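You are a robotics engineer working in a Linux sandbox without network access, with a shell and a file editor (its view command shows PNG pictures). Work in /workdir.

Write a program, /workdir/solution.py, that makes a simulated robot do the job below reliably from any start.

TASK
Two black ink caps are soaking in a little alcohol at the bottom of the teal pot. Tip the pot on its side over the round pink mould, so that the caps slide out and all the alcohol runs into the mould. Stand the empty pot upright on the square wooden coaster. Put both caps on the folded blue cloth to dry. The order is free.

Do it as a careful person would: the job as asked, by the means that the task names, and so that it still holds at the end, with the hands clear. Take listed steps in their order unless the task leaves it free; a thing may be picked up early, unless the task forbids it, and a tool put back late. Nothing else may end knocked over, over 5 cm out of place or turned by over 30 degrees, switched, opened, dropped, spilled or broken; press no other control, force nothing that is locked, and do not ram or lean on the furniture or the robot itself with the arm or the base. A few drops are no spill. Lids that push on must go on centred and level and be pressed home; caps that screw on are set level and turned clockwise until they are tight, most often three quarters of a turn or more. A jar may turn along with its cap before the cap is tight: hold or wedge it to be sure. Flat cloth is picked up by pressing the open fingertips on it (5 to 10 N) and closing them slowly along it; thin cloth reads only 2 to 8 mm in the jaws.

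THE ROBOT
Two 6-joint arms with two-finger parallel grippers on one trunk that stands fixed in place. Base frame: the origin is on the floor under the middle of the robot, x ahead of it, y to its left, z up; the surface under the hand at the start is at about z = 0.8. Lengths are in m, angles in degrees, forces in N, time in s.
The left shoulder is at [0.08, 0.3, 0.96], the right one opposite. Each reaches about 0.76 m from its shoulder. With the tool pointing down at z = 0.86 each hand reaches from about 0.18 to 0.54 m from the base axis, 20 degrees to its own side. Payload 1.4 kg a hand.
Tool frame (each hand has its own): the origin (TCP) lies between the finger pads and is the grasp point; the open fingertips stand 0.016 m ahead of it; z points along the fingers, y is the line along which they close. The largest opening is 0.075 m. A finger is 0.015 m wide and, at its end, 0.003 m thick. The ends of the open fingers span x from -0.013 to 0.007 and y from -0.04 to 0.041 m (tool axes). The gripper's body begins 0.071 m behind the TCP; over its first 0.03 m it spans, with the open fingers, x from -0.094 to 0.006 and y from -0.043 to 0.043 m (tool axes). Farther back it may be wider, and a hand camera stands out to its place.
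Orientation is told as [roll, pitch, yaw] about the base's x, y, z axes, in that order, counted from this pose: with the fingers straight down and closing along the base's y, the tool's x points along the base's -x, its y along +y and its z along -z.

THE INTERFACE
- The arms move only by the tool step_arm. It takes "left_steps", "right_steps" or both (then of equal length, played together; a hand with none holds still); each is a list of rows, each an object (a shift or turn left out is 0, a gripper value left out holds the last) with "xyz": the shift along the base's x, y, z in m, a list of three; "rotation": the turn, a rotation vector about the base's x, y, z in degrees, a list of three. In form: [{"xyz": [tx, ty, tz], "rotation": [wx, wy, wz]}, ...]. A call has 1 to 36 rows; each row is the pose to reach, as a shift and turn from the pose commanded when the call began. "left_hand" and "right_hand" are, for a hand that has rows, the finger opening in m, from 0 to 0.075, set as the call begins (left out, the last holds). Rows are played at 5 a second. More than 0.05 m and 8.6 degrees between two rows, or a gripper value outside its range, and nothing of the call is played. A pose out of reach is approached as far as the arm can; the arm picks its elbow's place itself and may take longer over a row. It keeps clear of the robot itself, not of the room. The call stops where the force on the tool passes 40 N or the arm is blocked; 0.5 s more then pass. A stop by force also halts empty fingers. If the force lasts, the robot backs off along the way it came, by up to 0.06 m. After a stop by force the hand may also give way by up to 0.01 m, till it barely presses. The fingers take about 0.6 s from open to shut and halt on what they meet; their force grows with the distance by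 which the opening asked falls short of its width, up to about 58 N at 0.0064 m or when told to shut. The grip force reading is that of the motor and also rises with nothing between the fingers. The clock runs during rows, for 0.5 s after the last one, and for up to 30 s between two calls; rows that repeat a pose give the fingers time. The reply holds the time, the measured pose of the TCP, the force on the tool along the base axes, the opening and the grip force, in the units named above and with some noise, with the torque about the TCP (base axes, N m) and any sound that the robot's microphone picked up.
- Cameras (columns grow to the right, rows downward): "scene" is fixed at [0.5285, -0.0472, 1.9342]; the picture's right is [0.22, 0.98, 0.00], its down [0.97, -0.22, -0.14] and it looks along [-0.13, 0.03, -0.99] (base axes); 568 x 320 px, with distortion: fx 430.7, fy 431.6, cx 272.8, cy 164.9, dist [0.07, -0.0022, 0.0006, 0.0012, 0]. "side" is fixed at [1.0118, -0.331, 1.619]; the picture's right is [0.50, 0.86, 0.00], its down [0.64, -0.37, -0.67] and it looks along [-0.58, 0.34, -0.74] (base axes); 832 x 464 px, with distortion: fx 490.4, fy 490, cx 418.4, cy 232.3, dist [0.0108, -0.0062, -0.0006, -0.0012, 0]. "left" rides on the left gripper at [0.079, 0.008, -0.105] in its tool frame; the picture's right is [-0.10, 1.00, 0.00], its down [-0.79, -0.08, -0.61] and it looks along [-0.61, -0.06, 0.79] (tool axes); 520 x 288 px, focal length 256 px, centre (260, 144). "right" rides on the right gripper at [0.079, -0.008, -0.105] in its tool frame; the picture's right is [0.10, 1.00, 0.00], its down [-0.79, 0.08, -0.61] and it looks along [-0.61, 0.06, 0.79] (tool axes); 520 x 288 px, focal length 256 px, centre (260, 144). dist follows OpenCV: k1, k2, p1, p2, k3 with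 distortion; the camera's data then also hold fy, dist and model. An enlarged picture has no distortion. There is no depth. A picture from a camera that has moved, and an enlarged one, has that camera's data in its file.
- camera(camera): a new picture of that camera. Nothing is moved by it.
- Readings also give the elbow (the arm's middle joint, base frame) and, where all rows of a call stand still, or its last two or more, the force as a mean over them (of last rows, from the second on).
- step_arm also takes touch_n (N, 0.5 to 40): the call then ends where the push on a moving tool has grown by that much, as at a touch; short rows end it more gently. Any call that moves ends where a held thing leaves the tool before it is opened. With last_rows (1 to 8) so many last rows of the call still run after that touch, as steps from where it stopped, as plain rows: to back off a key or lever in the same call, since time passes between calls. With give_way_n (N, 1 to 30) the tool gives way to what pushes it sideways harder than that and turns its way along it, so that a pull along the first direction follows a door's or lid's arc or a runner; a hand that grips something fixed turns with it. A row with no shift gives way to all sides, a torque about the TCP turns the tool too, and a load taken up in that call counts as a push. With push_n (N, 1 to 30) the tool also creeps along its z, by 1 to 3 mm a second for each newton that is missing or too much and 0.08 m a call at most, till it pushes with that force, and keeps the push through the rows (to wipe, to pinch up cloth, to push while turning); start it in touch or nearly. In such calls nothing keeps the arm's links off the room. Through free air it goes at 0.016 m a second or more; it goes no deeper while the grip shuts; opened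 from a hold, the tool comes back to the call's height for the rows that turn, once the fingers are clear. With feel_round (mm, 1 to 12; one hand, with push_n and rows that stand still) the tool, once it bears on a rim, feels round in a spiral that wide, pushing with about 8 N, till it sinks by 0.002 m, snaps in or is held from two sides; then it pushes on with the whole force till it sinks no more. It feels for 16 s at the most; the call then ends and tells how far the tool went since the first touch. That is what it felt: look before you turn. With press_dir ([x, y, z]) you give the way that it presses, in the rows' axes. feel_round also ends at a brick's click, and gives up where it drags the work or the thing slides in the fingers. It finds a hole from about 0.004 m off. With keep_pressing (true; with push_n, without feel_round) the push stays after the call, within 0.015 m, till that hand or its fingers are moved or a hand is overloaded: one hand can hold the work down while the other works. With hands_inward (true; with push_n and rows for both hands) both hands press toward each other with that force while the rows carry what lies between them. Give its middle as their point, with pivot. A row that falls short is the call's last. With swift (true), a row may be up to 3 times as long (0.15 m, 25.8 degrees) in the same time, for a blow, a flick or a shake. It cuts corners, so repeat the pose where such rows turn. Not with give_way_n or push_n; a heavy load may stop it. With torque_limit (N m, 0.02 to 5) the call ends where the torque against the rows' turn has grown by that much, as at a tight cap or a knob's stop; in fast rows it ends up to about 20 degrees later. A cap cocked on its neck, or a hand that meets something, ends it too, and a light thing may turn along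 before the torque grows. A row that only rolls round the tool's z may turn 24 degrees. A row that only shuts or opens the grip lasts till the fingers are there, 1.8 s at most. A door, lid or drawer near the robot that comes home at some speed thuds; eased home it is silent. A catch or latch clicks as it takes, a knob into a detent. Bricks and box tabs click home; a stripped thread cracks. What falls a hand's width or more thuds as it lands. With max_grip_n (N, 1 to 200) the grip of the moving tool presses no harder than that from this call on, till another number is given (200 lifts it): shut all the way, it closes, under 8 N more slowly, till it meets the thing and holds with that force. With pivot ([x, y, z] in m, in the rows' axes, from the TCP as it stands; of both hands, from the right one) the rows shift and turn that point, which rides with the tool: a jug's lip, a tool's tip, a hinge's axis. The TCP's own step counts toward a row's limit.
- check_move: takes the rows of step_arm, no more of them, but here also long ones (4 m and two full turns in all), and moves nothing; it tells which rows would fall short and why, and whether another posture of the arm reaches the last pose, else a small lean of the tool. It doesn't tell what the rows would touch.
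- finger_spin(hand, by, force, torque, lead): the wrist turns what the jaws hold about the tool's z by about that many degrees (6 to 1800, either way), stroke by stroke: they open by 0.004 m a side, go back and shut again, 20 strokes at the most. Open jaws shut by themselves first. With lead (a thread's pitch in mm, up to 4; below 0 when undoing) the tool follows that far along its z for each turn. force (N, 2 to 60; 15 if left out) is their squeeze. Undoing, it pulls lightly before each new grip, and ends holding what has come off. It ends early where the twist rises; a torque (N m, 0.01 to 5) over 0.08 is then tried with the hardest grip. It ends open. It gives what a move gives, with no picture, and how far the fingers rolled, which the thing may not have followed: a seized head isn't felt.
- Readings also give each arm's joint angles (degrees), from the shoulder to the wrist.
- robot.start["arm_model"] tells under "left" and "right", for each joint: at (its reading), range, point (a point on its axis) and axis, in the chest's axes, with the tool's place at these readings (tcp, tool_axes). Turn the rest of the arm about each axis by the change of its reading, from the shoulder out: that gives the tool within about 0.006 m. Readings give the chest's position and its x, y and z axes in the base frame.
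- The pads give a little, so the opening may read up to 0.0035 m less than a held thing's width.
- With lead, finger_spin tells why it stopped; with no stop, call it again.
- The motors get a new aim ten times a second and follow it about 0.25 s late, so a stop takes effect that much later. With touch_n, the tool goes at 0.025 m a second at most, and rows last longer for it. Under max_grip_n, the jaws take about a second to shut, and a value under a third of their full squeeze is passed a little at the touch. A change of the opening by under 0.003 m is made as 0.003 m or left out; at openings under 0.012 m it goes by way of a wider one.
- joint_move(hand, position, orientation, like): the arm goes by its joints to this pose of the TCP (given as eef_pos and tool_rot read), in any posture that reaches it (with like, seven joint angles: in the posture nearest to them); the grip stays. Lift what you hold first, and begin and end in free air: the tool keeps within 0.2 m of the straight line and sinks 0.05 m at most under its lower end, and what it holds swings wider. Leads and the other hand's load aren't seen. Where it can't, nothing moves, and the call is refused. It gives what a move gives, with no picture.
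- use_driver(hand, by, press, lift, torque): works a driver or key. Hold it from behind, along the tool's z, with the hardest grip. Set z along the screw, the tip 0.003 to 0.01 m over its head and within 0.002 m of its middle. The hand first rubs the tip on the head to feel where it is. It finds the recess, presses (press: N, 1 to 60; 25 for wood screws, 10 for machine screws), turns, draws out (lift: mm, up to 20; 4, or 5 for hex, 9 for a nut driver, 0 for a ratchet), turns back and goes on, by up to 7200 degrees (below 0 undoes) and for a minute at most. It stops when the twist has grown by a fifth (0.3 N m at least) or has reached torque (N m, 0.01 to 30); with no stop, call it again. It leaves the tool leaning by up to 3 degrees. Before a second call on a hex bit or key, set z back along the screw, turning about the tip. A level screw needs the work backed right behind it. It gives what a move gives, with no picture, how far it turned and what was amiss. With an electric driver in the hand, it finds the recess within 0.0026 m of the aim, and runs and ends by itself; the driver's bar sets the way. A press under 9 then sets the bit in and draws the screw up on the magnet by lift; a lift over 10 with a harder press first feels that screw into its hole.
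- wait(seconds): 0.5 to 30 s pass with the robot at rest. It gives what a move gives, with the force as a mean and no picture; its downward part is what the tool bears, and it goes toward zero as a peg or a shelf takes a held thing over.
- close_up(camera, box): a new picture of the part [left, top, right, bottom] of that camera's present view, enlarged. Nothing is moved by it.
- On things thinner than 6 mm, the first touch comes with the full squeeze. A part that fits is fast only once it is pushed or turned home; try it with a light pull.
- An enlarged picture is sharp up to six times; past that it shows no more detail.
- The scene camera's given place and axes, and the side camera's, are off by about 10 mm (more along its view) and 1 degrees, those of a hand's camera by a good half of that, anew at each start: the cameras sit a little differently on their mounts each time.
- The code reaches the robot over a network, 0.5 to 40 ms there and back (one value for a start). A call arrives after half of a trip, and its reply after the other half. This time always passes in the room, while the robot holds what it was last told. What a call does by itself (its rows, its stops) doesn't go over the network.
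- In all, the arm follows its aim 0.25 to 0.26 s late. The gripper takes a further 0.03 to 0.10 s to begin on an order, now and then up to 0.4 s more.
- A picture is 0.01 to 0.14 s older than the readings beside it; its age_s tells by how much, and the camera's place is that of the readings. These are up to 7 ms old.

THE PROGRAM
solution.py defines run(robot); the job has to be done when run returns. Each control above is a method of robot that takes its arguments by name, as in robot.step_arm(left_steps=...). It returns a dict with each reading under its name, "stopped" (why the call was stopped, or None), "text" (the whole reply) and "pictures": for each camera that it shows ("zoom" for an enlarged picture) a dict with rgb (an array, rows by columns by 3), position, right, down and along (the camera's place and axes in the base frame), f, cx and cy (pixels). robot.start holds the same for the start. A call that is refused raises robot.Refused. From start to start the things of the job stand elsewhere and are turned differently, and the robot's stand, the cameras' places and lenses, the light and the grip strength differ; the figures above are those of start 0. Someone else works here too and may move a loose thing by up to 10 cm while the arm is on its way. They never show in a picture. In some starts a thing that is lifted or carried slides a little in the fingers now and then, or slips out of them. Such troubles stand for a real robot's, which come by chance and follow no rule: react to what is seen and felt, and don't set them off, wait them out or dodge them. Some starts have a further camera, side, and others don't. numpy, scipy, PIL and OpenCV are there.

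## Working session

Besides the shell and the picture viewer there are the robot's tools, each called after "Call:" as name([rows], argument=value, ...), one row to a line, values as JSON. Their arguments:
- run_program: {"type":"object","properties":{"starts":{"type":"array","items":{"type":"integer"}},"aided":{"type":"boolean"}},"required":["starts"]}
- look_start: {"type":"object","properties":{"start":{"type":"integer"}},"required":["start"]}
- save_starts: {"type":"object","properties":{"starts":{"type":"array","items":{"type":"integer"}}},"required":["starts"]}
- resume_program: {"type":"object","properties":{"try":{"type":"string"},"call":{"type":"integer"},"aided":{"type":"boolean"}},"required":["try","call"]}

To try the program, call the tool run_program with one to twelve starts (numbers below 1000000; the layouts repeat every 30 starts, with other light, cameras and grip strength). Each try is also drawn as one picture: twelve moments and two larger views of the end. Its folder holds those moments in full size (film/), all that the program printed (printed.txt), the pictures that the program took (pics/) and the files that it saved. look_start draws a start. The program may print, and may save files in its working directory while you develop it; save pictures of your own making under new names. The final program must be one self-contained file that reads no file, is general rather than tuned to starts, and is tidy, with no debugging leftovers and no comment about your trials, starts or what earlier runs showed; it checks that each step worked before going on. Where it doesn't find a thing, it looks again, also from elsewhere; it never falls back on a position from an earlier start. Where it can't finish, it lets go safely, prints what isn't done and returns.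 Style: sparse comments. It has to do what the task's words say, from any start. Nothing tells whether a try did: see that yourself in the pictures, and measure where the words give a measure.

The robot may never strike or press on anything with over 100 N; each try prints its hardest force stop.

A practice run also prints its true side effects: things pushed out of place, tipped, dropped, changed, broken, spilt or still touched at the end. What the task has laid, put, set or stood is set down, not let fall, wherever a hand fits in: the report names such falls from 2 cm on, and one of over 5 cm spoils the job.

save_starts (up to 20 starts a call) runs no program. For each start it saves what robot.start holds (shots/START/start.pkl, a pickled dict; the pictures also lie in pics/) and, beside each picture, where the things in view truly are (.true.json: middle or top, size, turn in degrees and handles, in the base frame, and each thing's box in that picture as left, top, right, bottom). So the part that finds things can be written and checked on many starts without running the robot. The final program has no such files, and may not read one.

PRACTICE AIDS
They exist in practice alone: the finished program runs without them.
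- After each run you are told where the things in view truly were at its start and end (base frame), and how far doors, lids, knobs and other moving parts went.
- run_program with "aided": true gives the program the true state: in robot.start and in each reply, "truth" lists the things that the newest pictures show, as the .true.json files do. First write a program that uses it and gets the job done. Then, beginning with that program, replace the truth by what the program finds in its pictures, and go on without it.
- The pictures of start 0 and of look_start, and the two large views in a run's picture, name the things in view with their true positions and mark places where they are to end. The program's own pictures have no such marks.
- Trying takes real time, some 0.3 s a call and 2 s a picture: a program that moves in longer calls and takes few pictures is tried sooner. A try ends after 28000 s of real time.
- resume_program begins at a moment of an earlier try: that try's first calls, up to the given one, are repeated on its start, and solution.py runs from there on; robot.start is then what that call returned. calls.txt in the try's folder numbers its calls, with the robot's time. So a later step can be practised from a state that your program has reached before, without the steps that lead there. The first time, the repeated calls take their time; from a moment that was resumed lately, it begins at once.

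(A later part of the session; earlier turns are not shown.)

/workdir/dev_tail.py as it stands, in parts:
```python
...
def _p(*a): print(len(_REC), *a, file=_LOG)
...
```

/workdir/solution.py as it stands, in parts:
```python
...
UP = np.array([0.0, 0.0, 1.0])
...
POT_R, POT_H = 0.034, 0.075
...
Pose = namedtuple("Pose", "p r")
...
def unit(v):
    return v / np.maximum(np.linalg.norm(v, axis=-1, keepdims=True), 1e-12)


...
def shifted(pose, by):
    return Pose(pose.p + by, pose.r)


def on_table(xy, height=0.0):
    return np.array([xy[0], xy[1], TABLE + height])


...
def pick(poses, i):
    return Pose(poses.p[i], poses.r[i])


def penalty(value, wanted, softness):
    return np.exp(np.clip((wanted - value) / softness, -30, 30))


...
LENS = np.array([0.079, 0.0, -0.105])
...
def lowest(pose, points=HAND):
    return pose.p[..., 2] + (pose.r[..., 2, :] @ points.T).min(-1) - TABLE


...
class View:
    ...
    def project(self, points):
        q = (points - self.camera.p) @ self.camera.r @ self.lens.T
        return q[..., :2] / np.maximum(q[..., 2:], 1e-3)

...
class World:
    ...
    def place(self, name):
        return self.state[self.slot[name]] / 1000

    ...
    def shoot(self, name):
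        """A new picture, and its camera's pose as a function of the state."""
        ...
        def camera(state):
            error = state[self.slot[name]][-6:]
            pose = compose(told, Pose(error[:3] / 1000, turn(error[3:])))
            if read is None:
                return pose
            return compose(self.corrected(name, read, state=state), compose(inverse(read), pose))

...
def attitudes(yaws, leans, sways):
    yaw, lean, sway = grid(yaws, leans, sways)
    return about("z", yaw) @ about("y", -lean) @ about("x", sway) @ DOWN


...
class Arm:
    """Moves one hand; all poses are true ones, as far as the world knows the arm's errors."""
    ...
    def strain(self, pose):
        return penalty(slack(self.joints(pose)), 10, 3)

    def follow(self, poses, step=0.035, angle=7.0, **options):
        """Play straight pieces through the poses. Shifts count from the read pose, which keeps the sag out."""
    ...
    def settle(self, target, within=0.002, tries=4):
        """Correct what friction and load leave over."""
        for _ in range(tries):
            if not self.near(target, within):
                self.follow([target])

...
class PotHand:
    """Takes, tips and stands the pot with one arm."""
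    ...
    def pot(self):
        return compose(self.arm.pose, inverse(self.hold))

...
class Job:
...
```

```bash
cd /workdir && ls runs/022_start117/pics | grep png | tr '\n' ' '; echo; sed -n 85,135p runs/022_start113/calls.txt | tr '\n' ';'; echo; ls runs | tr '\n' ' ' | cut -c1-3000; cat build.py; cat lg.sh
```

```text
000_left.png 000_right.png 000_scene.png 000_side.png 004_scene.png 005_side.png 007_scene.png 008_side.png 010_left.png 013_scene.png 014_side.png 016_left.png 019_scene.png 020_side.png 022_left.png 023_left.png 028_scene.png 029_side.png 031_right.png 034_scene.png 035_side.png 037_right.png 040_scene.png 041_side.png 043_right.png 044_right.png 047_scene.png 048_side.png 054_right.png 059_right.png 064_right.png 072_right.png 077_right.png 080_right.png 084_right.png 088_right.png 089_left.png 090_scene.png 091_side.png 098_right.png 099_left.png 100_scene.png 101_side.png 105_right.png 106_left.png 107_scene.png 108_side.png 116_right.png 120_right.png 125_right.png 132_right.png 139_right.png 161_right.png 164_right.png 167_right.png 170_scene.png 171_side.png 173_left.png 174_scene.png 175_side.png 176_right.png 191_right.png 196_left.png 201_left.png 207_left.png 230_left.png 231_scene.png 232_side.png 245_left.png 248_left.png 252_left.png 256_left.png 261_left.png 284_left.png 285_scene.png 286_side.png 297_left.png 301_left.png 304_scene.png 305_side.png 
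85 123.8 s step_arm;86 124.9 s step_arm;87 126.6 s step_arm;88 127.6 s wait;89 127.6 s camera;90 127.9 s camera;91 128.1 s camera;92 128.1 s camera;93 129.8 s step_arm;94 131.5 s step_arm;95 132.6 s wait;96 132.6 s camera;97 132.6 s camera;98 132.8 s camera;99 132.9 s camera;100 135.4 s step_arm;101 136.5 s step_arm;102 138.7 s step_arm;103 139.7 s wait;104 139.7 s camera;105 142.1 s step_arm;106 144.2 s step_arm;107 145.2 s wait;108 145.3 s camera;109 147.7 s step_arm;110 149.8 s step_arm;111 150.8 s wait;112 150.8 s camera;113 153.0 s step_arm;114 154.1 s step_arm;115 155.9 s step_arm;116 156.9 s wait;117 156.9 s camera;118 158.3 s step_arm;119 159.4 s step_arm;120 161.0 s step_arm;121 162.0 s wait;122 162.0 s camera;123 163.8 s step_arm;124 166.4 s wait;125 167.7 s step_arm;126 169.2 s step_arm;127 170.8 s step_arm;128 172.3 s wait;129 173.8 s step_arm;130 175.8 s step_arm;131 177.9 s step_arm;132 180.2 s step_arm;133 183.2 s step_arm;134 184.9 s step_arm;135 186.6 s step_arm;
003_start0 004_start0 005_start0 005_start1 005_start2 005_start3 006_start1 006_start2 006_start3 006_start4 007_start1 008_start0 008_start1 009_start0 009_start1 010_start0 010_start1 010_start2 010_start3 011_start10 011_start11 011_start4 011_start5 011_start6 011_start7 011_start8 011_start9 012_start12 012_start13 012_start14 012_start15 012_start16 012_start17 012_start18 012_start19 012_start20 013_start12 014_start12 015_start12 016_start12 016_start21 016_start22 016_start23 016_start24 016_start25 016_start26 016_start27 016_start28 016_start29 017_start15 017_start28 017_start34 017_start40 018_start12 018_start26 018_start27 019_start100 019_start101 019_start102 019_start103 019_start104 019_start105 019_start106 019_start107 019_start108 019_start109 020_start101 021_start101 022_start110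 022_start111 022_start112 022_start113 022_start114 022_start115 022_start116 022_start117 022_start118 022_start119 
import sys,glob
s=''.join(open(f).read() for f in sorted(glob.glob('src/*.py')))
open('core.py','w').write(s)
if 'final' not in sys.argv: s+=open('dev_tail.py').read()
open('solution.py','w').write(s)
compile(s,'solution.py','exec'); print(len(s.split('\n')),'lines')
#!/bin/bash
# lg.sh RUN from to [pattern to drop]
awk -v a=$2 -v b=$3 '$1>=a && $1<=b' runs/$1/log.txt | sed 's/  */ /g; s/\[ /[/g' | grep -Ev "${4:-^$}" | cut -c1-${5:-150}
```

```bash
cd /workdir && python3 - <<'E'
import cv2,numpy as np
fs=[('117','016_left'),('117','116_right'),('117','120_right'),('117','125_right'),('117','196_left'),('117','201_left'),('113','200_left'),('113','206_left'),('113','254_left')]
ims=[]
for s,f in fs:
    im=np.clip(cv2.imread(f'runs/022_start{s}/pics/'+f+'.png')*1.15,0,255).astype(np.uint8)
    im=cv2.resize(im,None,fx=1.25,fy=1.25,interpolation=cv2.INTER_CUBIC)
    cv2.putText(im,s+' '+f,(4,16),0,0.6,(0,255,255),2); ims.append(im)
im=np.vstack([np.hstack(ims[i:i+3]) for i in range(0,9,3)])
cv2.imwrite('pics/b.png',im)
E
cat dev_tail.py | head -150; sed -n 556,587p solution.py; sed -n 1197,1312p solution.py
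```

```text
import pickle as _pk, traceback as _tb, time as _time
np.set_printoptions(precision=1, suppress=True, linewidth=220)
_LOG = open('log.txt', 'w', buffering=1)
_N = {'mould': 'coaster mould', 'pot': 'tool pot', 'coaster': 'wooden coaster', 'cloth': 'folded cleaning cloth'}
_REC, _T = [], {}
def _p(*a): print(len(_REC), *a, file=_LOG)
class _R:
    def __init__(s, r): s.r = r; s.start = r.start; s.Refused = r.Refused
    def __getattr__(s, n):
        def f(**k):
            o = getattr(s.r, n)(**k); _REC.append((n, k, o))
            if n == 'camera':
                _T['caps'] = [t for t in o.get('truth') or [] if t['name'] == 'ink bottle cap' and t['centre'][2] < 0.865]
            for t in o.get('truth') or []: _T[t['name']] = t
            for l in o.get('text', '').split('\n'):
                if 'sound' in l or 'hear' in l: _p('   SOUND', l[:150])
            if o.get('stopped'): _p('   STOPPED', o['stopped'])
            return o
        return f
def _wrap(cls, name, after=None, before=None):
    if not hasattr(cls, name): return
    f = getattr(cls, name)
    def g(s, *a, **k):
        if before: before(s, *a, **k)
        r = f(s, *a, **k)
        if after: after(s, r, *a, **k)
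        return r
    setattr(cls, name, g)
def _look(w, r, cam, *a, **k):
    _p('look', cam, ' '.join(f"{n}:{f.cover:.2f}{(w.place(n) - _T[_N[n]]['centre'][:2]) * 1000 if _N[n] in _T else w.place(n) * 1000}" for n, f in r[1].items()))
    _REC[-1][2]['_cam'] = tuple(r[0].camera); _REC[-1][2]['_args'] = (tuple(a[0]) if a else tuple(BODIES), set(w.lifted))
_wrap(World, 'look', _look)
def _learn(w, n, fit, sg, moved):
    i = w._innovation(*sg); u = w._surprise(*i)
    if n in w.known and (moved or u > SURPRISE): _p('   surprise', n, round(u), moved, round(fit.cover, 2), i[0])
_wrap(World, '_learn', before=_learn)
_wrap(World, 'sight_fingertips', lambda w, r, h: _p('tips', h, w.state[w.slot[h]], np.sqrt(np.diag(w.cov))[w.slot[h]]))
def _follow(a, r, poses, *x, **k):
    o = a.world.reading
    _p('   mv', a.hand[0], len(poses), a.pose.p * 1000, 'err', (a.pose.p - poses[-1].p) * 1000, round(apart(a.pose, poses[-1])[1], 1), 'q', a.joints(a.pose).round().astype(int), 'w', round(a.width * 1000, 1), 'F', o[a.hand + '_wrist_force'])
_wrap(Arm, 'follow', _follow)
def _hold(h, r):
    p = h.pot; t = _T.get('tool pot'); c = p.p + p.r[:, 2] * POT_H / 2
    _p('hold', r, 'p', h.hold.p * 1000, 'r', turn_vector(h.hold.r @ (about('y', -GRIP_LEAN) @ DOWN).T), 'tilt', round(np.degrees(np.arccos(p.r[2, 2])), 1), t and (t['tilt'], (c - t['centre']) * 1000, t['foot_top_z']))
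_wrap(PotHand, 'check_hold', _hold)
_wrap(PotHand, 'plan', lambda h, r: _p('plan', r[0][::3].tolist(), round(r[1], 1)))
for _n in ('take', 'pour', 'carry', 'stand', 'let_go', 'right'):
    _wrap(PotHand, _n, before=lambda h, *a, _n=_n, **k: _p('==', _n, h.world.reading['time_s']))
def _capstr(c):
    t = min(_T.get('caps') or [None], key=lambda t: gap(t['centre'], c) if t else 0)
    return f"{np.r_[c[:3] * 1000, c[3:]].round().astype(int).tolist()}" + (f" true {t['tilt']} d {(c[:3] - t['centre']) * 1000}" if t else '')
_wrap(CapHand, 'find', lambda h, r, *a, **k: _p('caps', a[0], [_capstr(c) for c in r], 'of', [t['centre'] for t in _T.get('caps', [])]))
_wrap(CapHand, 'hover_over', lambda h, r, *a: _p('hover', _capstr(r[0])))
_wrap(CapHand, 'best_pick', lambda h, r, *a: _p('pick cost', round(r.cost, 1), 'room', round(r.room * 1000, 1), 'open', round(r.opening, 3), h.arm.joints(r.pose).round(), 'zrow', r.pose.r[2].round(2).tolist()))
_wrap(CapFinder, 'quality', lambda h, r, c, *a: _p('  quality', round(float(r), 2), _capstr(c)))
_wrap(Arm, 'grip', lambda a, r, *x: _p('grip', r, round(a.width * 1000, 1), a.world.reading[a.hand + '_gripper_force']))
for _n in ('take', 'rake', 'lay'):
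    _wrap(CapHand, _n, before=lambda h, *a, _n=_n, **k: _p('== cap', _n, h.world.reading['time_s']))
_wrap(Job, 'recover', before=lambda j: _p('== recover'))
_print = print
def print(*a, **k):
    _print(*a, **k)
    if not k: _print(len(_REC), 'PRINT', *a, file=_LOG)
_run = run
def run(robot):
    t0 = _time.process_time()
    try:
        _run(_R(robot))
    except Exception:
        _p(_tb.format_exc()); print(_tb.format_exc()[-300:])
    _p('cpu', _time.process_time() - t0)
    _pk.dump((robot.start, _REC), open('rec.pkl', 'wb'))
        return (beyond.clip(0, 1) * ((TABLE + 0.1 - points[..., 2]) / 0.04).clip(0, 1)).max(-1)

    def corrected(self, hand, pose, sign=1, state=None):
        """A read pose turned into the true one, or back with sign -1."""
        offsets = (self.state if state is None else state)[self.slot[hand]][:6]
        joints = joints_for(pose, SIDES[hand])
        change = compose(forward(joints + sign * offsets, SIDES[hand]), inverse(forward(joints, SIDES[hand])))
        return compose(change, pose)

    def shoot(self, name):
        """A new picture, and its camera's pose as a function of the state."""
        if name in SIDES and not self.at_rest:
            self.call("wait", seconds=0.5)
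        picture = self.call("camera", camera=name)["pictures"][name]
        told = Pose(np.array(picture["position"], float),
                    np.array([picture[axis] for axis in ("right", "down", "along")], float).T)
        read = read_pose(self.reading, name) if name in SIDES else None

        def camera(state):
            error = state[self.slot[name]][-6:]
            pose = compose(told, Pose(error[:3] / 1000, turn(error[3:])))
            if read is None:
                return pose
            return compose(self.corrected(name, read, state=state), compose(inverse(read), pose))

        view = View(picture, camera(self.state))
        if read is not None and self.reading[name + "_gripper_width"] > OPEN - 0.002:
            brightest = self.brightest[name] = np.maximum(self.brightest.get(name, 0), view.rgb.max(-1))
            hand = (brightest < 0.55 * np.percentile(brightest, 60)).astype(np.uint8)
            view.black[cv2.dilate(hand, np.ones((5, 5))) > 0] = 0
        return view, camera

class Job:
    def __init__(self, robot):
        self.world = World(robot)
        self.arms = {hand: Arm(self.world, hand) for hand in SIDES}
        self.pot_hands = {hand: PotHand(self.world, arm, self.watch) for hand, arm in self.arms.items()}
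        self.cap_hand = CapHand(self.world, self.arms["left"], self.watch)
        self.active, self.holder = None, None
        self.pours, self.laid = 0, []
        self.emptied = self.stood = self.checked = False
        self.home, self.lost_at = None, []

    def use(self, hand, watching=None):
        """Give the table to one hand; the other one stands by."""
        other = "left" if hand == "right" else "right"
        if watching is not None or self.active == other:
            self.arms[other].park(None if watching is None else on_table(self.world.place(watching)))
        self.active = hand
        return self.arms[hand]

    def overview(self, names=BODIES):
        return {name: fit for camera in self.world.fixed for name, fit in self.world.look(camera, names)[1].items()}

    def watch(self, name):
        hand = "left" if name == "cloth" or self.active == "right" else "right"
        return {**self.world.look(hand, [name])[1], **self.overview([name])}

    def locate(self, name):
        """Make sure of a thing's place, from the fixed cameras or else with the hands'."""
        world = self.world
        if name in self.overview():
            return
        spots = ([world.place(name)] if name in world.known else []) + SEARCH_SPOTS
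        for spot in spots:
            arm = self.use("left" if spot[1] > 0.1 else "right")
            arm.travel(arm.facing(on_table(spot), 0.36))
            if name in world.look(arm.hand)[1]:
                return
            world.known.discard(name)
        raise Setback(f"the {name} is not to be seen")

    def prepare(self):
        """Find everything, and learn each arm's errors from views of the mould."""
        world = self.world
        for arm in self.arms.values():
            arm.park()
        self.overview()
        for name in BODIES:
            if name not in world.known:
                self.locate(name)
        for hand in SIDES:
            arm = self.use(hand)
            for wrist in ((0, 0), (30, 60), (-30, -60)):
                arm.travel(arm.facing(on_table(world.place("mould")), wrist=wrist))
                self.overview()
                world.look(hand)
            world.sight_fingertips(hand)
        self.home = world.place("pot")

    def hold_pot(self, hand, watching):
        if self.holder not in (None, hand):
            self.put_pot_aside()
        self.use(hand, watching)
        if self.holder is None:
            self.locate("pot")
            self.use(hand)
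            self.pot_hands[hand].take()
            self.holder, self.stood = hand, False
        return self.pot_hands[hand]

    def put_pot_aside(self):
        world, hand = self.world, self.pot_hands[self.holder]
        spots = self.home + np.column_stack(grid(*[np.linspace(-0.1, 0.1, 11)] * 2))
        free = -np.max([world.inset(name, spots) for name in ("mould", "coaster", "cloth")], 0)
        spot = spots[(np.linalg.norm(spots - self.home, axis=1) / 0.05 + penalty(free, POT_R + 0.02, 0.005)).argmin()]
        hand.carry(hand.upright(spot, 0.0), self.pours > 0)
        hand.stand(spot, 0.0)
        self.holder = None

    def empty_pot(self):
        lifted, self.world.lifted = self.world.lifted, {"pot"}
        costs = {hand: self.pot_hands[hand].plan()[1] + (hand == "left") * 45 for hand in SIDES}
        self.world.lifted = lifted
        hand = self.hold_pot(min(costs, key=costs.get), "mould")
        if hand.pour(self.pours > 0 and not self.laid):
            self.pours, self.emptied = self.pours + 1, True
        elif hand.slid:
            self.put_pot_aside()

    def mould_looks_empty(self):
        """Whether the fixed cameras see the mould with nothing black in it."""
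        world, shares = self.world, []
        disc = np.vstack([prism(radius, MOULD_H, MOULD_H, 24) for radius in np.linspace(0.005, 0.04, 8)])
        for camera in world.fixed:
            view, seen = world.look(camera, ["mould"])
            if seen:
                shares.append(np.mean(view.sample(view.black, view.project(on_table(world.place("mould")) + disc)) > 0))
        return bool(shares) and max(shares) < 0.03

    def stand_pot(self):
        world = self.world
        if self.holder is None:
            self.locate("coaster")
        hand = self.hold_pot("right" if world.place("coaster")[1] < 0.05 else "left", "coaster")
        aimed = world.place("coaster")
        hand.carry(hand.upright(aimed, COASTER_H), True)
        if self.pours == 1 and not self.laid and self.mould_looks_empty():
            self.emptied = False
            raise Setback("the caps have not slid out")
        self.watch("coaster")
        if gap(aimed, world.place("coaster")) < 0.012:
            hand.stand(world.place("coaster"), COASTER_H)
            self.holder = None
            hand.arm.travel(hand.arm.facing(on_table(aimed, 0.03), 0.33))
            self.stood = "pot" in world.look(hand.arm.hand)[1] or "pot" in self.overview()
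            self.stood = self.stood and self.pot_centred()
```

View /workdir/pics/b.png

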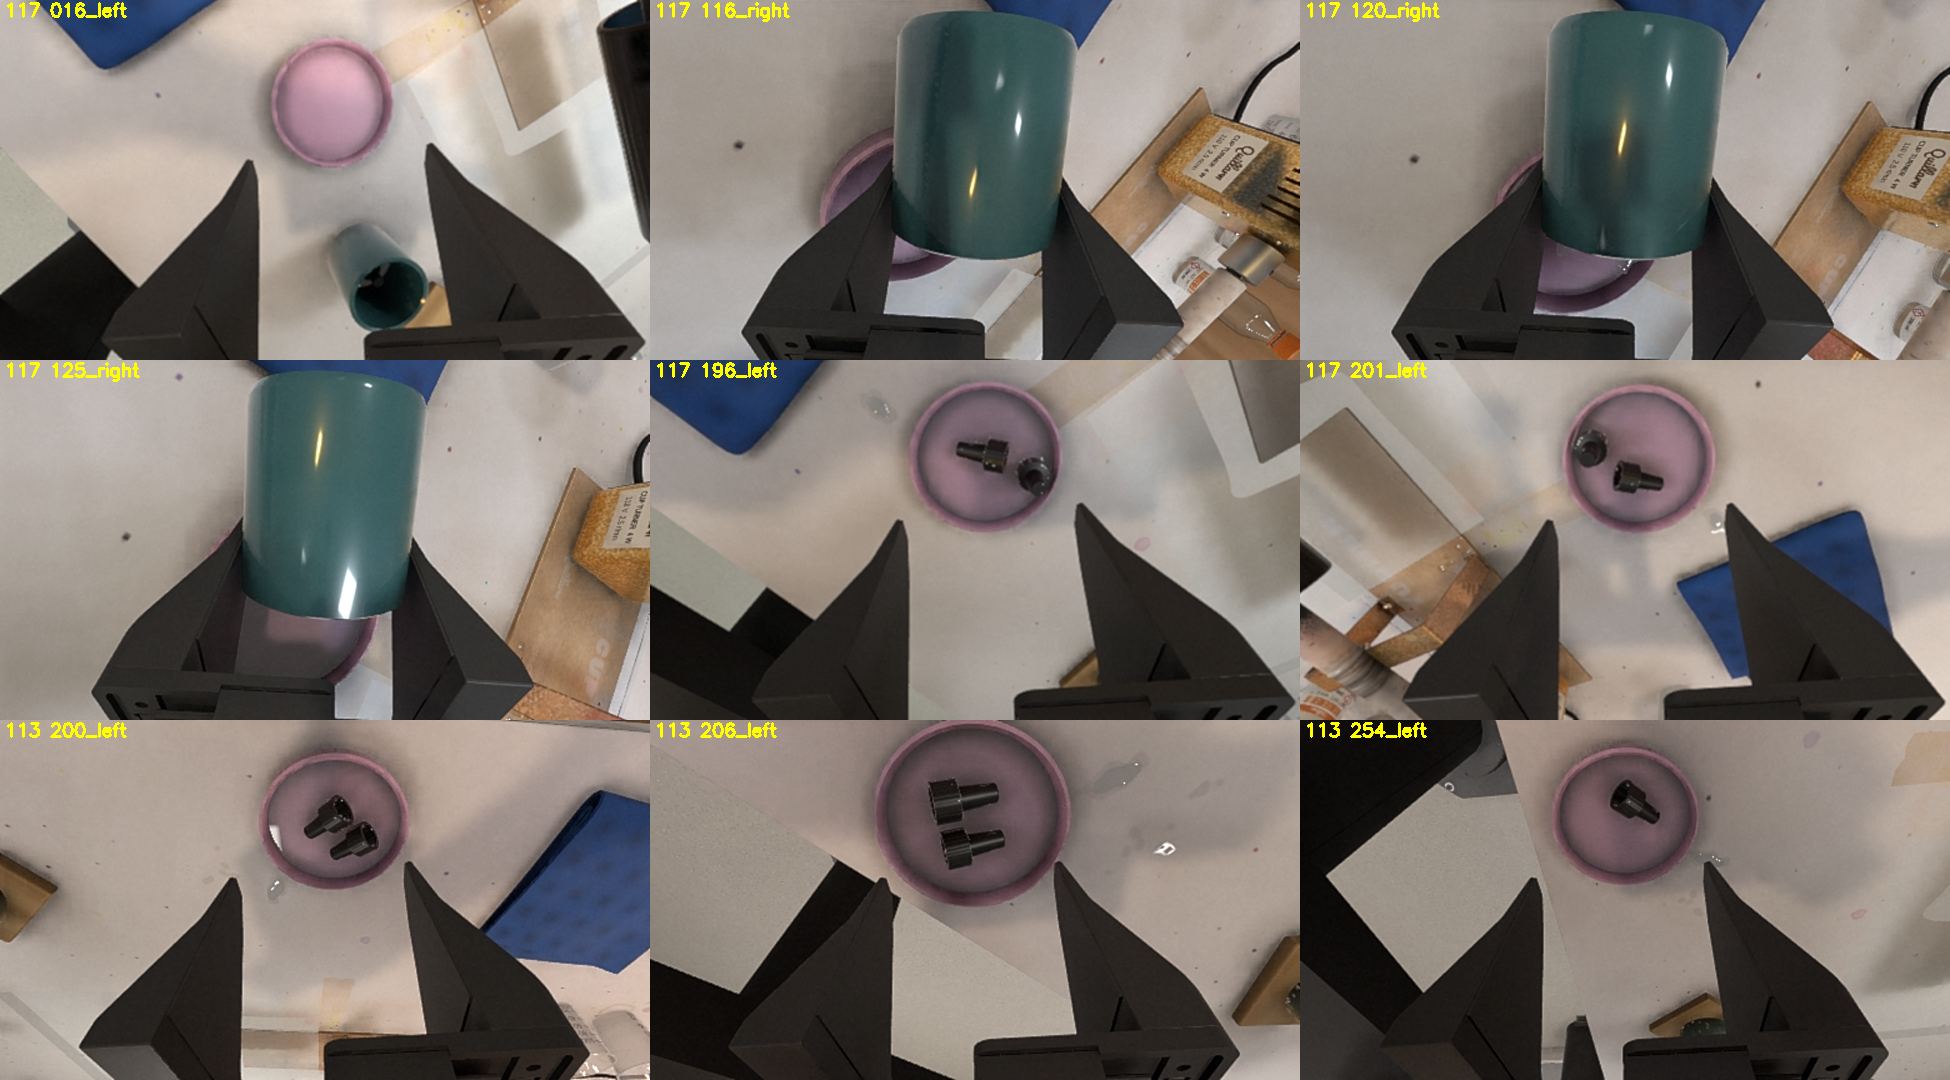

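```bash
cd /workdir && cp dev_tail.py dev_tail_base.py && cat > exp_tail.py <<'E'

# experiment: close-ups from the side while pouring
_STATE = {'on': False}
_park = Arm.park
def _lowpark(self, watching=None):
    if watching is None or self.hand != 'left' or _STATE.get('done'):
        return _park(self, watching)
    _STATE['done'] = True
    _park(self, watching)
    spot = np.array([0.30, watching[1] + 0.27, 0.90])
    looks = attitudes(np.arange(-180, 180, 10), np.arange(0, 80, 6.0), np.arange(-21, 22, 7.0))
    poses = Pose(np.tile(spot, (len(looks), 1)), looks)
    aim = (unit(watching + [0, 0, 0.03] - poses.p - looks @ LENS) * (looks @ unit(np.array([-0.61, 0, 0.79])))).sum(1)
    lens = (poses.p + looks @ LENS)[:, 2]
    t = pick(poses, (self.strain(poses) - 60 * aim + 200 * lens + penalty(lowest(poses), 0.85, 0.004)).argmin())
    self.follow([shifted(t, 0.06 * UP)]); self.settle(t, 0.005)
Arm.park = _lowpark
def _snap(w, tag):
    for cam in ('left', 'side'):
        if cam == 'side' and 'side' not in w.fixed: continue
        if cam not in _STATE:
            v, _ = w.shoot(cam)
            c = v.project(on_table(w.place('mould'), 0.03)); s = 0.125 * np.linalg.norm(v.project(on_table(w.place('mould'), 0.03) + 0.01 * v.camera.r[:, 0]) - c) / 0.01
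            h, wd = v.rgb.shape[:2]
            _STATE[cam] = [int(max(c[0] - s, 0)), int(max(c[1] - 0.62 * s, 0)), int(min(c[0] + s, wd)), int(min(c[1] + 0.62 * s, h))]
        o = w.robot.close_up(camera=cam, box=_STATE[cam])
        cv2.imwrite(f"z_{cam}_{len(_REC):03d}_{tag}.jpg", o['pictures']['zoom']['rgb'][..., ::-1])
_pour = PotHand.pour
def _pour2(self, *a):
    _STATE['on'] = self
    try:
        return _pour(self, *a)
    finally:
        _STATE['on'] = False
PotHand.pour = _pour2
_fol = Arm.follow
def _fol2(self, *a, **k):
    _fol(self, *a, **k)
    h = _STATE['on']
    if h:
        tilt = np.degrees(np.arccos(h.pot.r[2, 2]))
        _p('TILT', round(tilt, 1), 'lip', (h.pot.p + h.pot.r @ [0, 0, POT_H]) * 1000, 't', self.world.reading['time_s'])
        if 58 < tilt < 112 and not _STATE.get('past'):
            _snap(self.world, f"{tilt:.0f}")
        _STATE['past'] = _STATE.get('past') or tilt > 118
Arm.follow = _fol2
def _stop(self, *a, **k):
    _snap(self.world, 'end')
    raise KeyboardInterrupt
Job.stand_pot = _stop
_run2 = run
def run(robot):
    try:
        _run2(robot)
    except KeyboardInterrupt:
        pass
E
sed -n 495,516p solution.py; sed -n 676,687p solution.py; sed -n 1410,1430p solution.py; python3 build.py && cat exp_tail.py >> solution.py && python3 -m py_compile solution.py
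```

```text
class World:
    """Kalman estimate, in mm and degrees, of joint offsets, camera mounts and the things' places."""

    def __init__(self, robot):
        self.robot, self.reading = robot, robot.start
        self.fixed = [name for name in ("scene", "side") if name in robot.start["pictures"]]
        spreads = {**{hand: ARM_SPREAD for hand in SIDES}, **{name: FIXED_SPREAD for name in self.fixed},
                   **{name: [UNKNOWN] * 2 for name in BODIES}}
        ends = np.cumsum([len(s) for s in spreads.values()])
        self.slot = {name: np.arange(end - len(s), end) for (name, s), end in zip(spreads.items(), ends)}
        self.state = np.zeros(ends[-1])
        self.cov = np.diag(np.square(np.concatenate(list(spreads.values()))))
        self.known, self.lifted = set(), set()
        self.noted = {name: {} for name in BODIES}
        self.axes, self.brightest, self.at_rest = {}, {}, True

    def call(self, control, **arguments):
        reply = getattr(self.robot, control)(**arguments)
        self.at_rest = control == "wait" or (self.at_rest and control == "camera")
        self.reading = {**self.reading, **reply}
        return reply


CRUISE = 0.11


def attitudes(yaws, leans, sways):
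    yaw, lean, sway = grid(yaws, leans, sways)
    return about("z", yaw) @ about("y", -lean) @ about("x", sway) @ DOWN


LOOKS = attitudes(np.arange(-180, 180, 10.0), np.arange(-30, 50, 8.0), np.arange(-56, 57, 8.0))


        return [text for text, done in tasks if not done]


def run(robot):
    job, setbacks, troubled = Job(robot), 0, False
    for _ in range(40):
        step = job.recover if troubled else job.next_step()
        if step is None or (setbacks > 9 and not troubled):
            break
        try:
            step()
            troubled = False
        except (Setback, robot.Refused) as trouble:
            print(f"Setback: {trouble}.")
            setbacks, troubled = setbacks + 1, True
    if not job.checked:
        with suppress(Setback, robot.Refused):
            job.clear_hands()
    print("Not done: " + "; ".join(job.undone()) + "." if job.undone() else "Done.")
1503 lines
```

```bash
cd /workdir && sed -n 177,180p solution.py && sed -i 's/penalty(lowest(poses), 0.85, 0.004)/penalty(lowest(poses), 0.05, 0.004)/; s/+ 200 \* lens/+ 40 * lens/' exp_tail.py && python3 build.py && cat exp_tail.py >> solution.py && python3 -m py_compile solution.py
```

```text
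def lowest(pose, points=HAND):
    return pose.p[..., 2] + (pose.r[..., 2, :] @ points.T).min(-1) - TABLE


1503 lines
```

Call:
run_program(starts=[113,117], aided=true)

```text
start 113: the program ran to its end; ended at 184 s after 149 calls; force stops 0; side effects: tool pot is still touched; picture: runs/023_start113/film.png
truly, at the start (base frame, m): tool pot middle [0.53, -0.1, 0.837], turned -90.0 degrees; coaster mould middle [0.425, 0.021, 0.807], turned -168.0 degrees; wooden coaster middle [0.501, -0.282, 0.806], turned -137.0 degrees; ink bottle cap middle [0.53, -0.113, 0.821], turned -90.0 degrees; folded cleaning cloth middle [0.48, 0.259, 0.81], turned 81.0 degrees; ink bottle cap middle [0.53, -0.087, 0.821], turned -90.0 degrees; mixing cup middle [0.665, 0.32, 0.833], turned -94.0 degrees; ink bottle cap middle [0.665, -0.396, 0.873], turned -86.0 degrees; white ink bottle middle [0.665, -0.396, 0.843], turned -86.0 degrees; mixing cup middle [0.675, 0.405, 0.833], turned -108.0 degrees; ink bottle cap middle [0.661, -0.451, 0.873], turned -71.0 degrees; teal ink bottle middle [0.661, -0.451, 0.843], turned -71.0 degrees; ink bottle cap middle [0.661, -0.508, 0.873], turned -70.0 degrees; blue ink bottle middle [0.661, -0.508, 0.843], turned -70.0 degrees; red ink bottle middle [0.747, -0.423, 0.843], turned -89.0 degrees; ink bottle cap middle [0.663, -0.569, 0.873], turned -89.0 degrees
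truly, at the end (base frame, m): tool pot middle [0.462, -0.015, 0.892], turned -3.0 degrees; coaster mould middle [0.425, 0.021, 0.807], turned -168.0 degrees; wooden coaster middle [0.501, -0.282, 0.806], turned -137.0 degrees; ink bottle cap middle [0.404, 0.03, 0.813], turned 94.0 degrees; folded cleaning cloth middle [0.48, 0.259, 0.81], turned 81.0 degrees; ink bottle cap middle [0.444, 0.041, 0.813], turned 172.0 degrees; turner arm middle [0.8, -0.005, 0.896], turned 90.0 degrees; black tumbler middle [0.8, -0.115, 0.895], turned 90.0 degrees; mixing cup middle [0.665, 0.32, 0.833], turned -94.0 degrees; cup turner middle [0.799, 0.083, 0.869], turned -90.0 degrees; drive socket middle [0.8, 0.153, 0.896], turned to 0.0 degrees (shut 0.0, open 360.0); mixing cup middle [0.675, 0.405, 0.833], turned -108.0 degrees; parchment sheet middle [0.815, -0.161, 0.801], its own corners [[0.652, 0.022, 0.8], [0.674, -0.362, 0.805], [0.979, -0.344, 0.805], [0.956, 0.04, 0.8]], 100% lying open; turner switch middle [0.8, 0.204, 0.941], turned to -12.0 degrees (shut -12.0, open 12.0); ink bottle cap middle [0.665, -0.396, 0.873], turned -86.0 degrees; white ink bottle middle [0.665, -0.396, 0.843], turned -86.0 degrees
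truly, parts that move: drive socket turns from 0 (shut) to 360 (open) degrees: 0 at the start, 0 to 0 on the way, 0 at the end; turner switch turns from -12 (shut) to 12 (open) degrees: -12 at the start, -12 to -12 on the way, -12 at the end

start 117: the program ran to its end; ended at 183 s after 151 calls; force stops 0; side effects: tool pot is still touched; picture: runs/023_start117/film.png
truly, at the start (base frame, m): tool pot middle [0.43, -0.05, 0.837], turned -90.0 degrees; coaster mould middle [0.479, 0.091, 0.807], turned -176.0 degrees; wooden coaster middle [0.456, -0.195, 0.806], turned 23.0 degrees; ink bottle cap middle [0.43, -0.063, 0.821], turned -90.0 degrees; folded cleaning cloth middle [0.417, 0.284, 0.81], turned -177.0 degrees; ink bottle cap middle [0.43, -0.037, 0.821], turned -90.0 degrees; ink bottle cap middle [0.565, -0.346, 0.873], turned -86.0 degrees; white ink bottle middle [0.565, -0.346, 0.843], turned -86.0 degrees; mixing cup middle [0.565, 0.37, 0.833], turned -94.0 degrees; ink bottle cap middle [0.561, -0.401, 0.873], turned -71.0 degrees; teal ink bottle middle [0.561, -0.401, 0.843], turned -71.0 degrees; ink bottle cap middle [0.561, -0.458, 0.873], turned -70.0 degrees; blue ink bottle middle [0.561, -0.458, 0.843], turned -70.0 degrees; mixing cup middle [0.575, 0.455, 0.833], turned -108.0 degrees; red ink bottle middle [0.647, -0.373, 0.843], turned -89.0 degrees; ink bottle cap middle [0.563, -0.519, 0.873], turned -89.0 degrees
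truly, at the end (base frame, m): tool pot middle [0.449, 0.131, 0.896], turned -133.0 degrees; coaster mould middle [0.479, 0.091, 0.807], turned -176.0 degrees; wooden coaster middle [0.456, -0.195, 0.806], turned 23.0 degrees; ink bottle cap middle [0.495, 0.066, 0.824], turned -136.0 degrees; folded cleaning cloth middle [0.417, 0.284, 0.81], turned -177.0 degrees; ink bottle cap middle [0.48, 0.097, 0.813], turned -144.0 degrees; drive socket middle [0.7, 0.203, 0.896], turned to 0.0 degrees (shut 0.0, open 360.0); cup turner middle [0.699, 0.133, 0.869], turned -90.0 degrees; mixing cup middle [0.565, 0.37, 0.833], turned -94.0 degrees; turner switch middle [0.7, 0.254, 0.941], turned to -12.0 degrees (shut -12.0, open 12.0); turner arm middle [0.7, 0.045, 0.896], turned 90.0 degrees; mixing cup middle [0.575, 0.455, 0.833], turned -108.0 degrees; black tumbler middle [0.7, -0.065, 0.895], turned 90.0 degrees; parchment sheet middle [0.715, -0.111, 0.801], its own corners [[0.552, 0.072, 0.8], [0.574, -0.312, 0.805], [0.879, -0.294, 0.805], [0.856, 0.09, 0.8]], 100% lying open; sponge middle [0.57, 0.61, 0.816]; mixing cup middle [0.805, 0.35, 0.833], turned -81.0 degrees
truly, parts that move: drive socket turns from 0 (shut) to 360 (open) degrees: 0 at the start, 0 to 0 on the way, 0 at the end; turner switch turns from -12 (shut) to 12 (open) degrees: -12 at the start, -12 to -12 on the way, -12 at the end
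```

```bash
cd /workdir && cp final_v19.py solution.py && cat > t25.py <<'E'
import glob,sys,cv2,numpy as np
fs=[]
for d in sys.argv[2:]: fs+=sorted(glob.glob(f'runs/{d}/z_{sys.argv[1]}_*.jpg'))
ims=[]
for f in fs:
    im=cv2.imread(f); im=cv2.resize(im,(480,int(480*im.shape[0]/im.shape[1])),interpolation=cv2.INTER_AREA)
    im=np.clip(im*1.25,0,255).astype(np.uint8)
    o=np.zeros((300,480,3),np.uint8); o[:min(300,len(im))]=im[:300]
    cv2.putText(o,f.split('start')[1].replace('/z_'+sys.argv[1],'')[:-4],(4,16),0,0.6,(0,255,255),2); ims.append(o)
while len(ims)%4: ims.append(np.zeros_like(ims[0]))
cv2.imwrite('pics/b.png',np.vstack([np.hstack(ims[i:i+4]) for i in range(0,len(ims),4)]))
E
python3 t25.py left 023_start113; grep -E "TILT|plan|hold" runs/023_start113/log.txt | sed 's/  */ /g' | cut -c1-170 | head -50
```

```text
37 plan [[0.0, 55.0, -25.0], [42.0, 60.0, -15.0], [72.0, 61.25, -3.75], [93.0, 65.0, 0.0], [115.0, 65.0, 0.0], [127.0, 65.0, 0.0]] 22.0
37 plan [[0.0, 135.0, -25.0], [42.0, 140.0, -15.0], [72.0, 141.25, -3.75], [93.0, 145.0, 0.0], [115.0, 145.0, 0.0], [127.0, 145.0, 0.0]] 22.2
63 hold None p [ 4.3 -0.4 57.2] r [0.3 4.6 0.2] tilt 4.8 (0, array([-8.9, -7.4, 2.1]), [0.8, 0.875])
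63 plan [[0.0, 135.0, -25.0], [42.0, 140.0, -15.0], [72.0, 141.25, -3.75], [93.0, 145.0, 0.0], [115.0, 145.0, 0.0], [127.0, 145.0, 0.0]] 28.3
64 TILT 3.3 lip [ 516.1 -110.4 882.7] t 103.3
65 TILT 1.9 lip [ 521.2 -107.5 896.8] t 104.4
66 TILT 0.2 lip [ 524.7 -106.1 905. ] t 105.6
68 hold None p [ 1.3 -1.4 58.8] r [1.3 0.1 0.1] tilt 4.8 (5, array([-6.4, -6.1, 3.2]), [0.822, 0.905])
69 TILT 3.3 lip [500.8 -72.9 918.5] t 109.4
71 hold None p [ 1.3 -0. 59.1] r [-0.5 -1.1 0.2] tilt 4.3 (4, array([-6.2, -7.6, 1.8]), [0.839, 0.919])
72 TILT 1.0 lip [478.4 -43.8 909.5] t 113.5
74 hold None p [ 1.7 -0.7 59.1] r [ 0.3 -0.2 0.1] tilt 2.2 (1, array([-7.6, -5.2, 3. ]), [0.831, 0.908])
75 TILT 0.6 lip [455.3 -20.3 908.4] t 116.7
76 TILT 0.9 lip [453. -19.8 894.8] t 117.8
77 TILT 0.4 lip [452.9 -19.5 903.2] t 119.0
78 TILT 0.3 lip [453.1 -18.7 902.7] t 120.1
80 hold None p [ 1.9 -0.2 58.6] r [ 0.4 1.6 -0.2] tilt 2.0 (1, array([-7.4, -2.9, 4.7]), [0.822, 0.899])
84 TILT 12.8 lip [450.8 -14. 906.7] t 123.8
85 TILT 29.5 lip [450.9 -11.6 907.3] t 125.7
87 hold None p [ 1.8 -0.6 59.1] r [ 0.4 -0.9 -0.2] tilt 31.8 (32, array([-9.7, -2.4, 2.7]), [0.814, 0.929])
91 TILT 41.8 lip [448.2 -9.1 899.6] t 129.1
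92 TILT 53.8 lip [444.8 -3.9 890.5] t 130.8
94 hold None p [-0.2 -0.6 58.3] r [ 0.6 -0.6 -0.1] tilt 53.5 (54, array([-10.8, -2.3, 0.2]), [0.807, 0.928])
98 TILT 53.9 lip [443.2 -5.9 887.7] t 133.7
99 TILT 54.2 lip [444.1 -6.1 881.5] t 134.8
100 TILT 63.4 lip [441.8 -1.8 877.9] t 137.1
106 TILT 71.7 lip [437.5 1.5 864.9] t 140.8
110 hold None p [ 0.4 -0.4 58.5] r [ 0.5 -0.1 0.1] tilt 71.2 (72, array([-10.4, -3. , -1.6]), [0.8, 0.91])
111 TILT 78.6 lip [435.2 5.1 861.9] t 144.1
114 TILT 85.7 lip [432.7 7.1 859.7] t 146.3
118 hold None p [ 0.7 -1. 58.6] r [0.6 0.4 0.1] tilt 85.2 (87, array([-9.8, -4.6, -2. ]), [0.812, 0.906])
119 TILT 93.1 lip [430.1 10.9 860.1] t 149.6
122 TILT 101.8 lip [424. 10.4 854.8] t 151.8
126 hold None p [ 0.9 -0.8 59. ] r [ 1. 0.5 -0. ] tilt 101.8 (103, array([-8.6, -5.3, -2.3]), [0.813, 0.917])
127 TILT 109.6 lip [420.8 13.7 855. ] t 155.1
130 TILT 115.0 lip [418.6 16.1 854.6] t 156.9
132 hold None p [ 1.1 -0.4 59. ] r [ 0.6 -0.1 -0.2] tilt 115.6 (116, array([-8.4, -4.9, -1.2]), [0.815, 0.929])
133 TILT 119.0 lip [418.4 19.4 856.6] t 159.6
134 TILT 123.2 lip [415.5 17.4 862.6] t 161.1
136 hold None p [ 1.6 -0.3 59.3] r [ 0.3 -0.4 -0.3] tilt 123.4 (124, array([-7.9, -5.5, -1.2]), [0.826, 0.943])
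137 TILT 126.8 lip [413.1 18.3 866.4] t 163.7
139 TILT 126.9 lip [412.6 17.8 869. ] t 167.6
140 TILT 127.4 lip [413.5 21.2 881.8] t 169.3
142 TILT 120.4 lip [416.9 21. 890.9] t 172.4
143 TILT 101.8 lip [422.6 10.1 887.9] t 174.3
144 TILT 79.2 lip [436.6 2.7 896.2] t 176.6
145 TILT 54.5 lip [445.7 -6.4 915.2] t 178.9
146 TILT 16.9 lip [457.6 -17.1 949.7] t 181.8
147 TILT 0.8 lip [454.9 -19.1 933. ] t 183.6
```

View /workdir/pics/b.png

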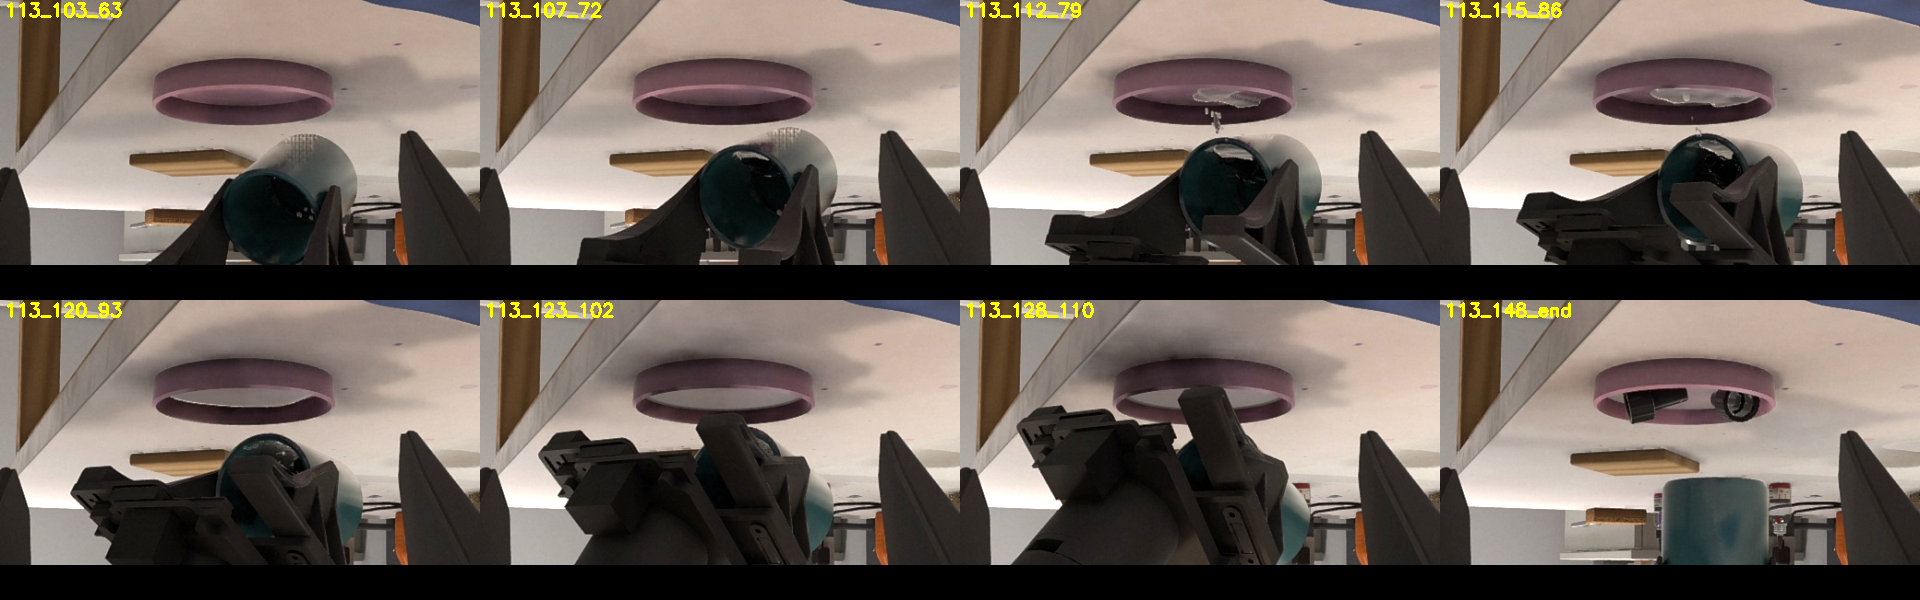

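```bash
cd /workdir && python3 t25.py left 023_start117; cp pics/b.png pics/c.png; python3 t25.py side 023_start117 023_start113;  grep -E "TILT|plan|hold" runs/023_start117/log.txt | sed 's/  */ /g' | cut -c1-170 | sed -n 15,36p
```

```text
79 TILT 13.7 lip [449. 138. 898.5] t 114.8
80 TILT 15.2 lip [447.1 139.7 907.6] t 115.9
81 TILT 29.7 lip [452.1 135.9 906.9] t 117.6
83 hold None p [ 1.5 -0. 57.2] r [0.4 1.6 0.4] tilt 29.9 (31, array([7.1, 6.8, 3.6]), [0.821, 0.921])
87 TILT 41.9 lip [450.9 131.7 894.5] t 121.2
88 TILT 54.0 lip [457.3 128.7 895. ] t 123.0
90 hold None p [ 1.1 -0.3 57.6] r [1. 0.9 0.5] tilt 54.2 (55, array([5. , 8.5, 1.6]), [0.82, 0.921])
94 TILT 54.1 lip [457.5 129.9 888.1] t 125.8
95 TILT 54.2 lip [455.9 129.2 879.1] t 127.0
96 TILT 63.1 lip [461.1 127.3 877.4] t 129.3
102 TILT 71.6 lip [465.4 125.2 868.5] t 132.9
106 hold None p [ 0.9 -0.4 57.8] r [0.6 0.6 0.4] tilt 72.1 (72, array([4.6, 9.8, 1.6]), [0.81, 0.9])
107 TILT 78.9 lip [467.6 121.4 863.2] t 136.1
110 TILT 85.9 lip [470.7 120. 858.5] t 138.3
114 hold None p [ 1. -0.3 57.6] r [0.2 1.7 0.3] tilt 85.2 (86, array([ 4.4, 10.1, 1.7]), [0.813, 0.895])
115 TILT 92.8 lip [475.7 118.6 862.9] t 141.6
118 TILT 101.9 lip [479. 113.9 859.6] t 144.2
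122 hold None p [ 1.5 -0.3 57.4] r [0.5 2.8 0.4] tilt 100.7 (103, array([4.1, 9.8, 2.2]), [0.817, 0.914])
123 TILT 110.0 lip [480.9 110.3 856.8] t 147.9
126 TILT 110.3 lip [480.7 108.8 859.6] t 149.1
129 TILT 114.8 lip [483.2 109.3 866.6] t 151.1
131 hold None p [ 1.4 -0.6 57.4] r [0.5 2.6 0.5] tilt 115.0 (116, array([ 3.9, 11.1, 2.3]), [0.823, 0.937])
```

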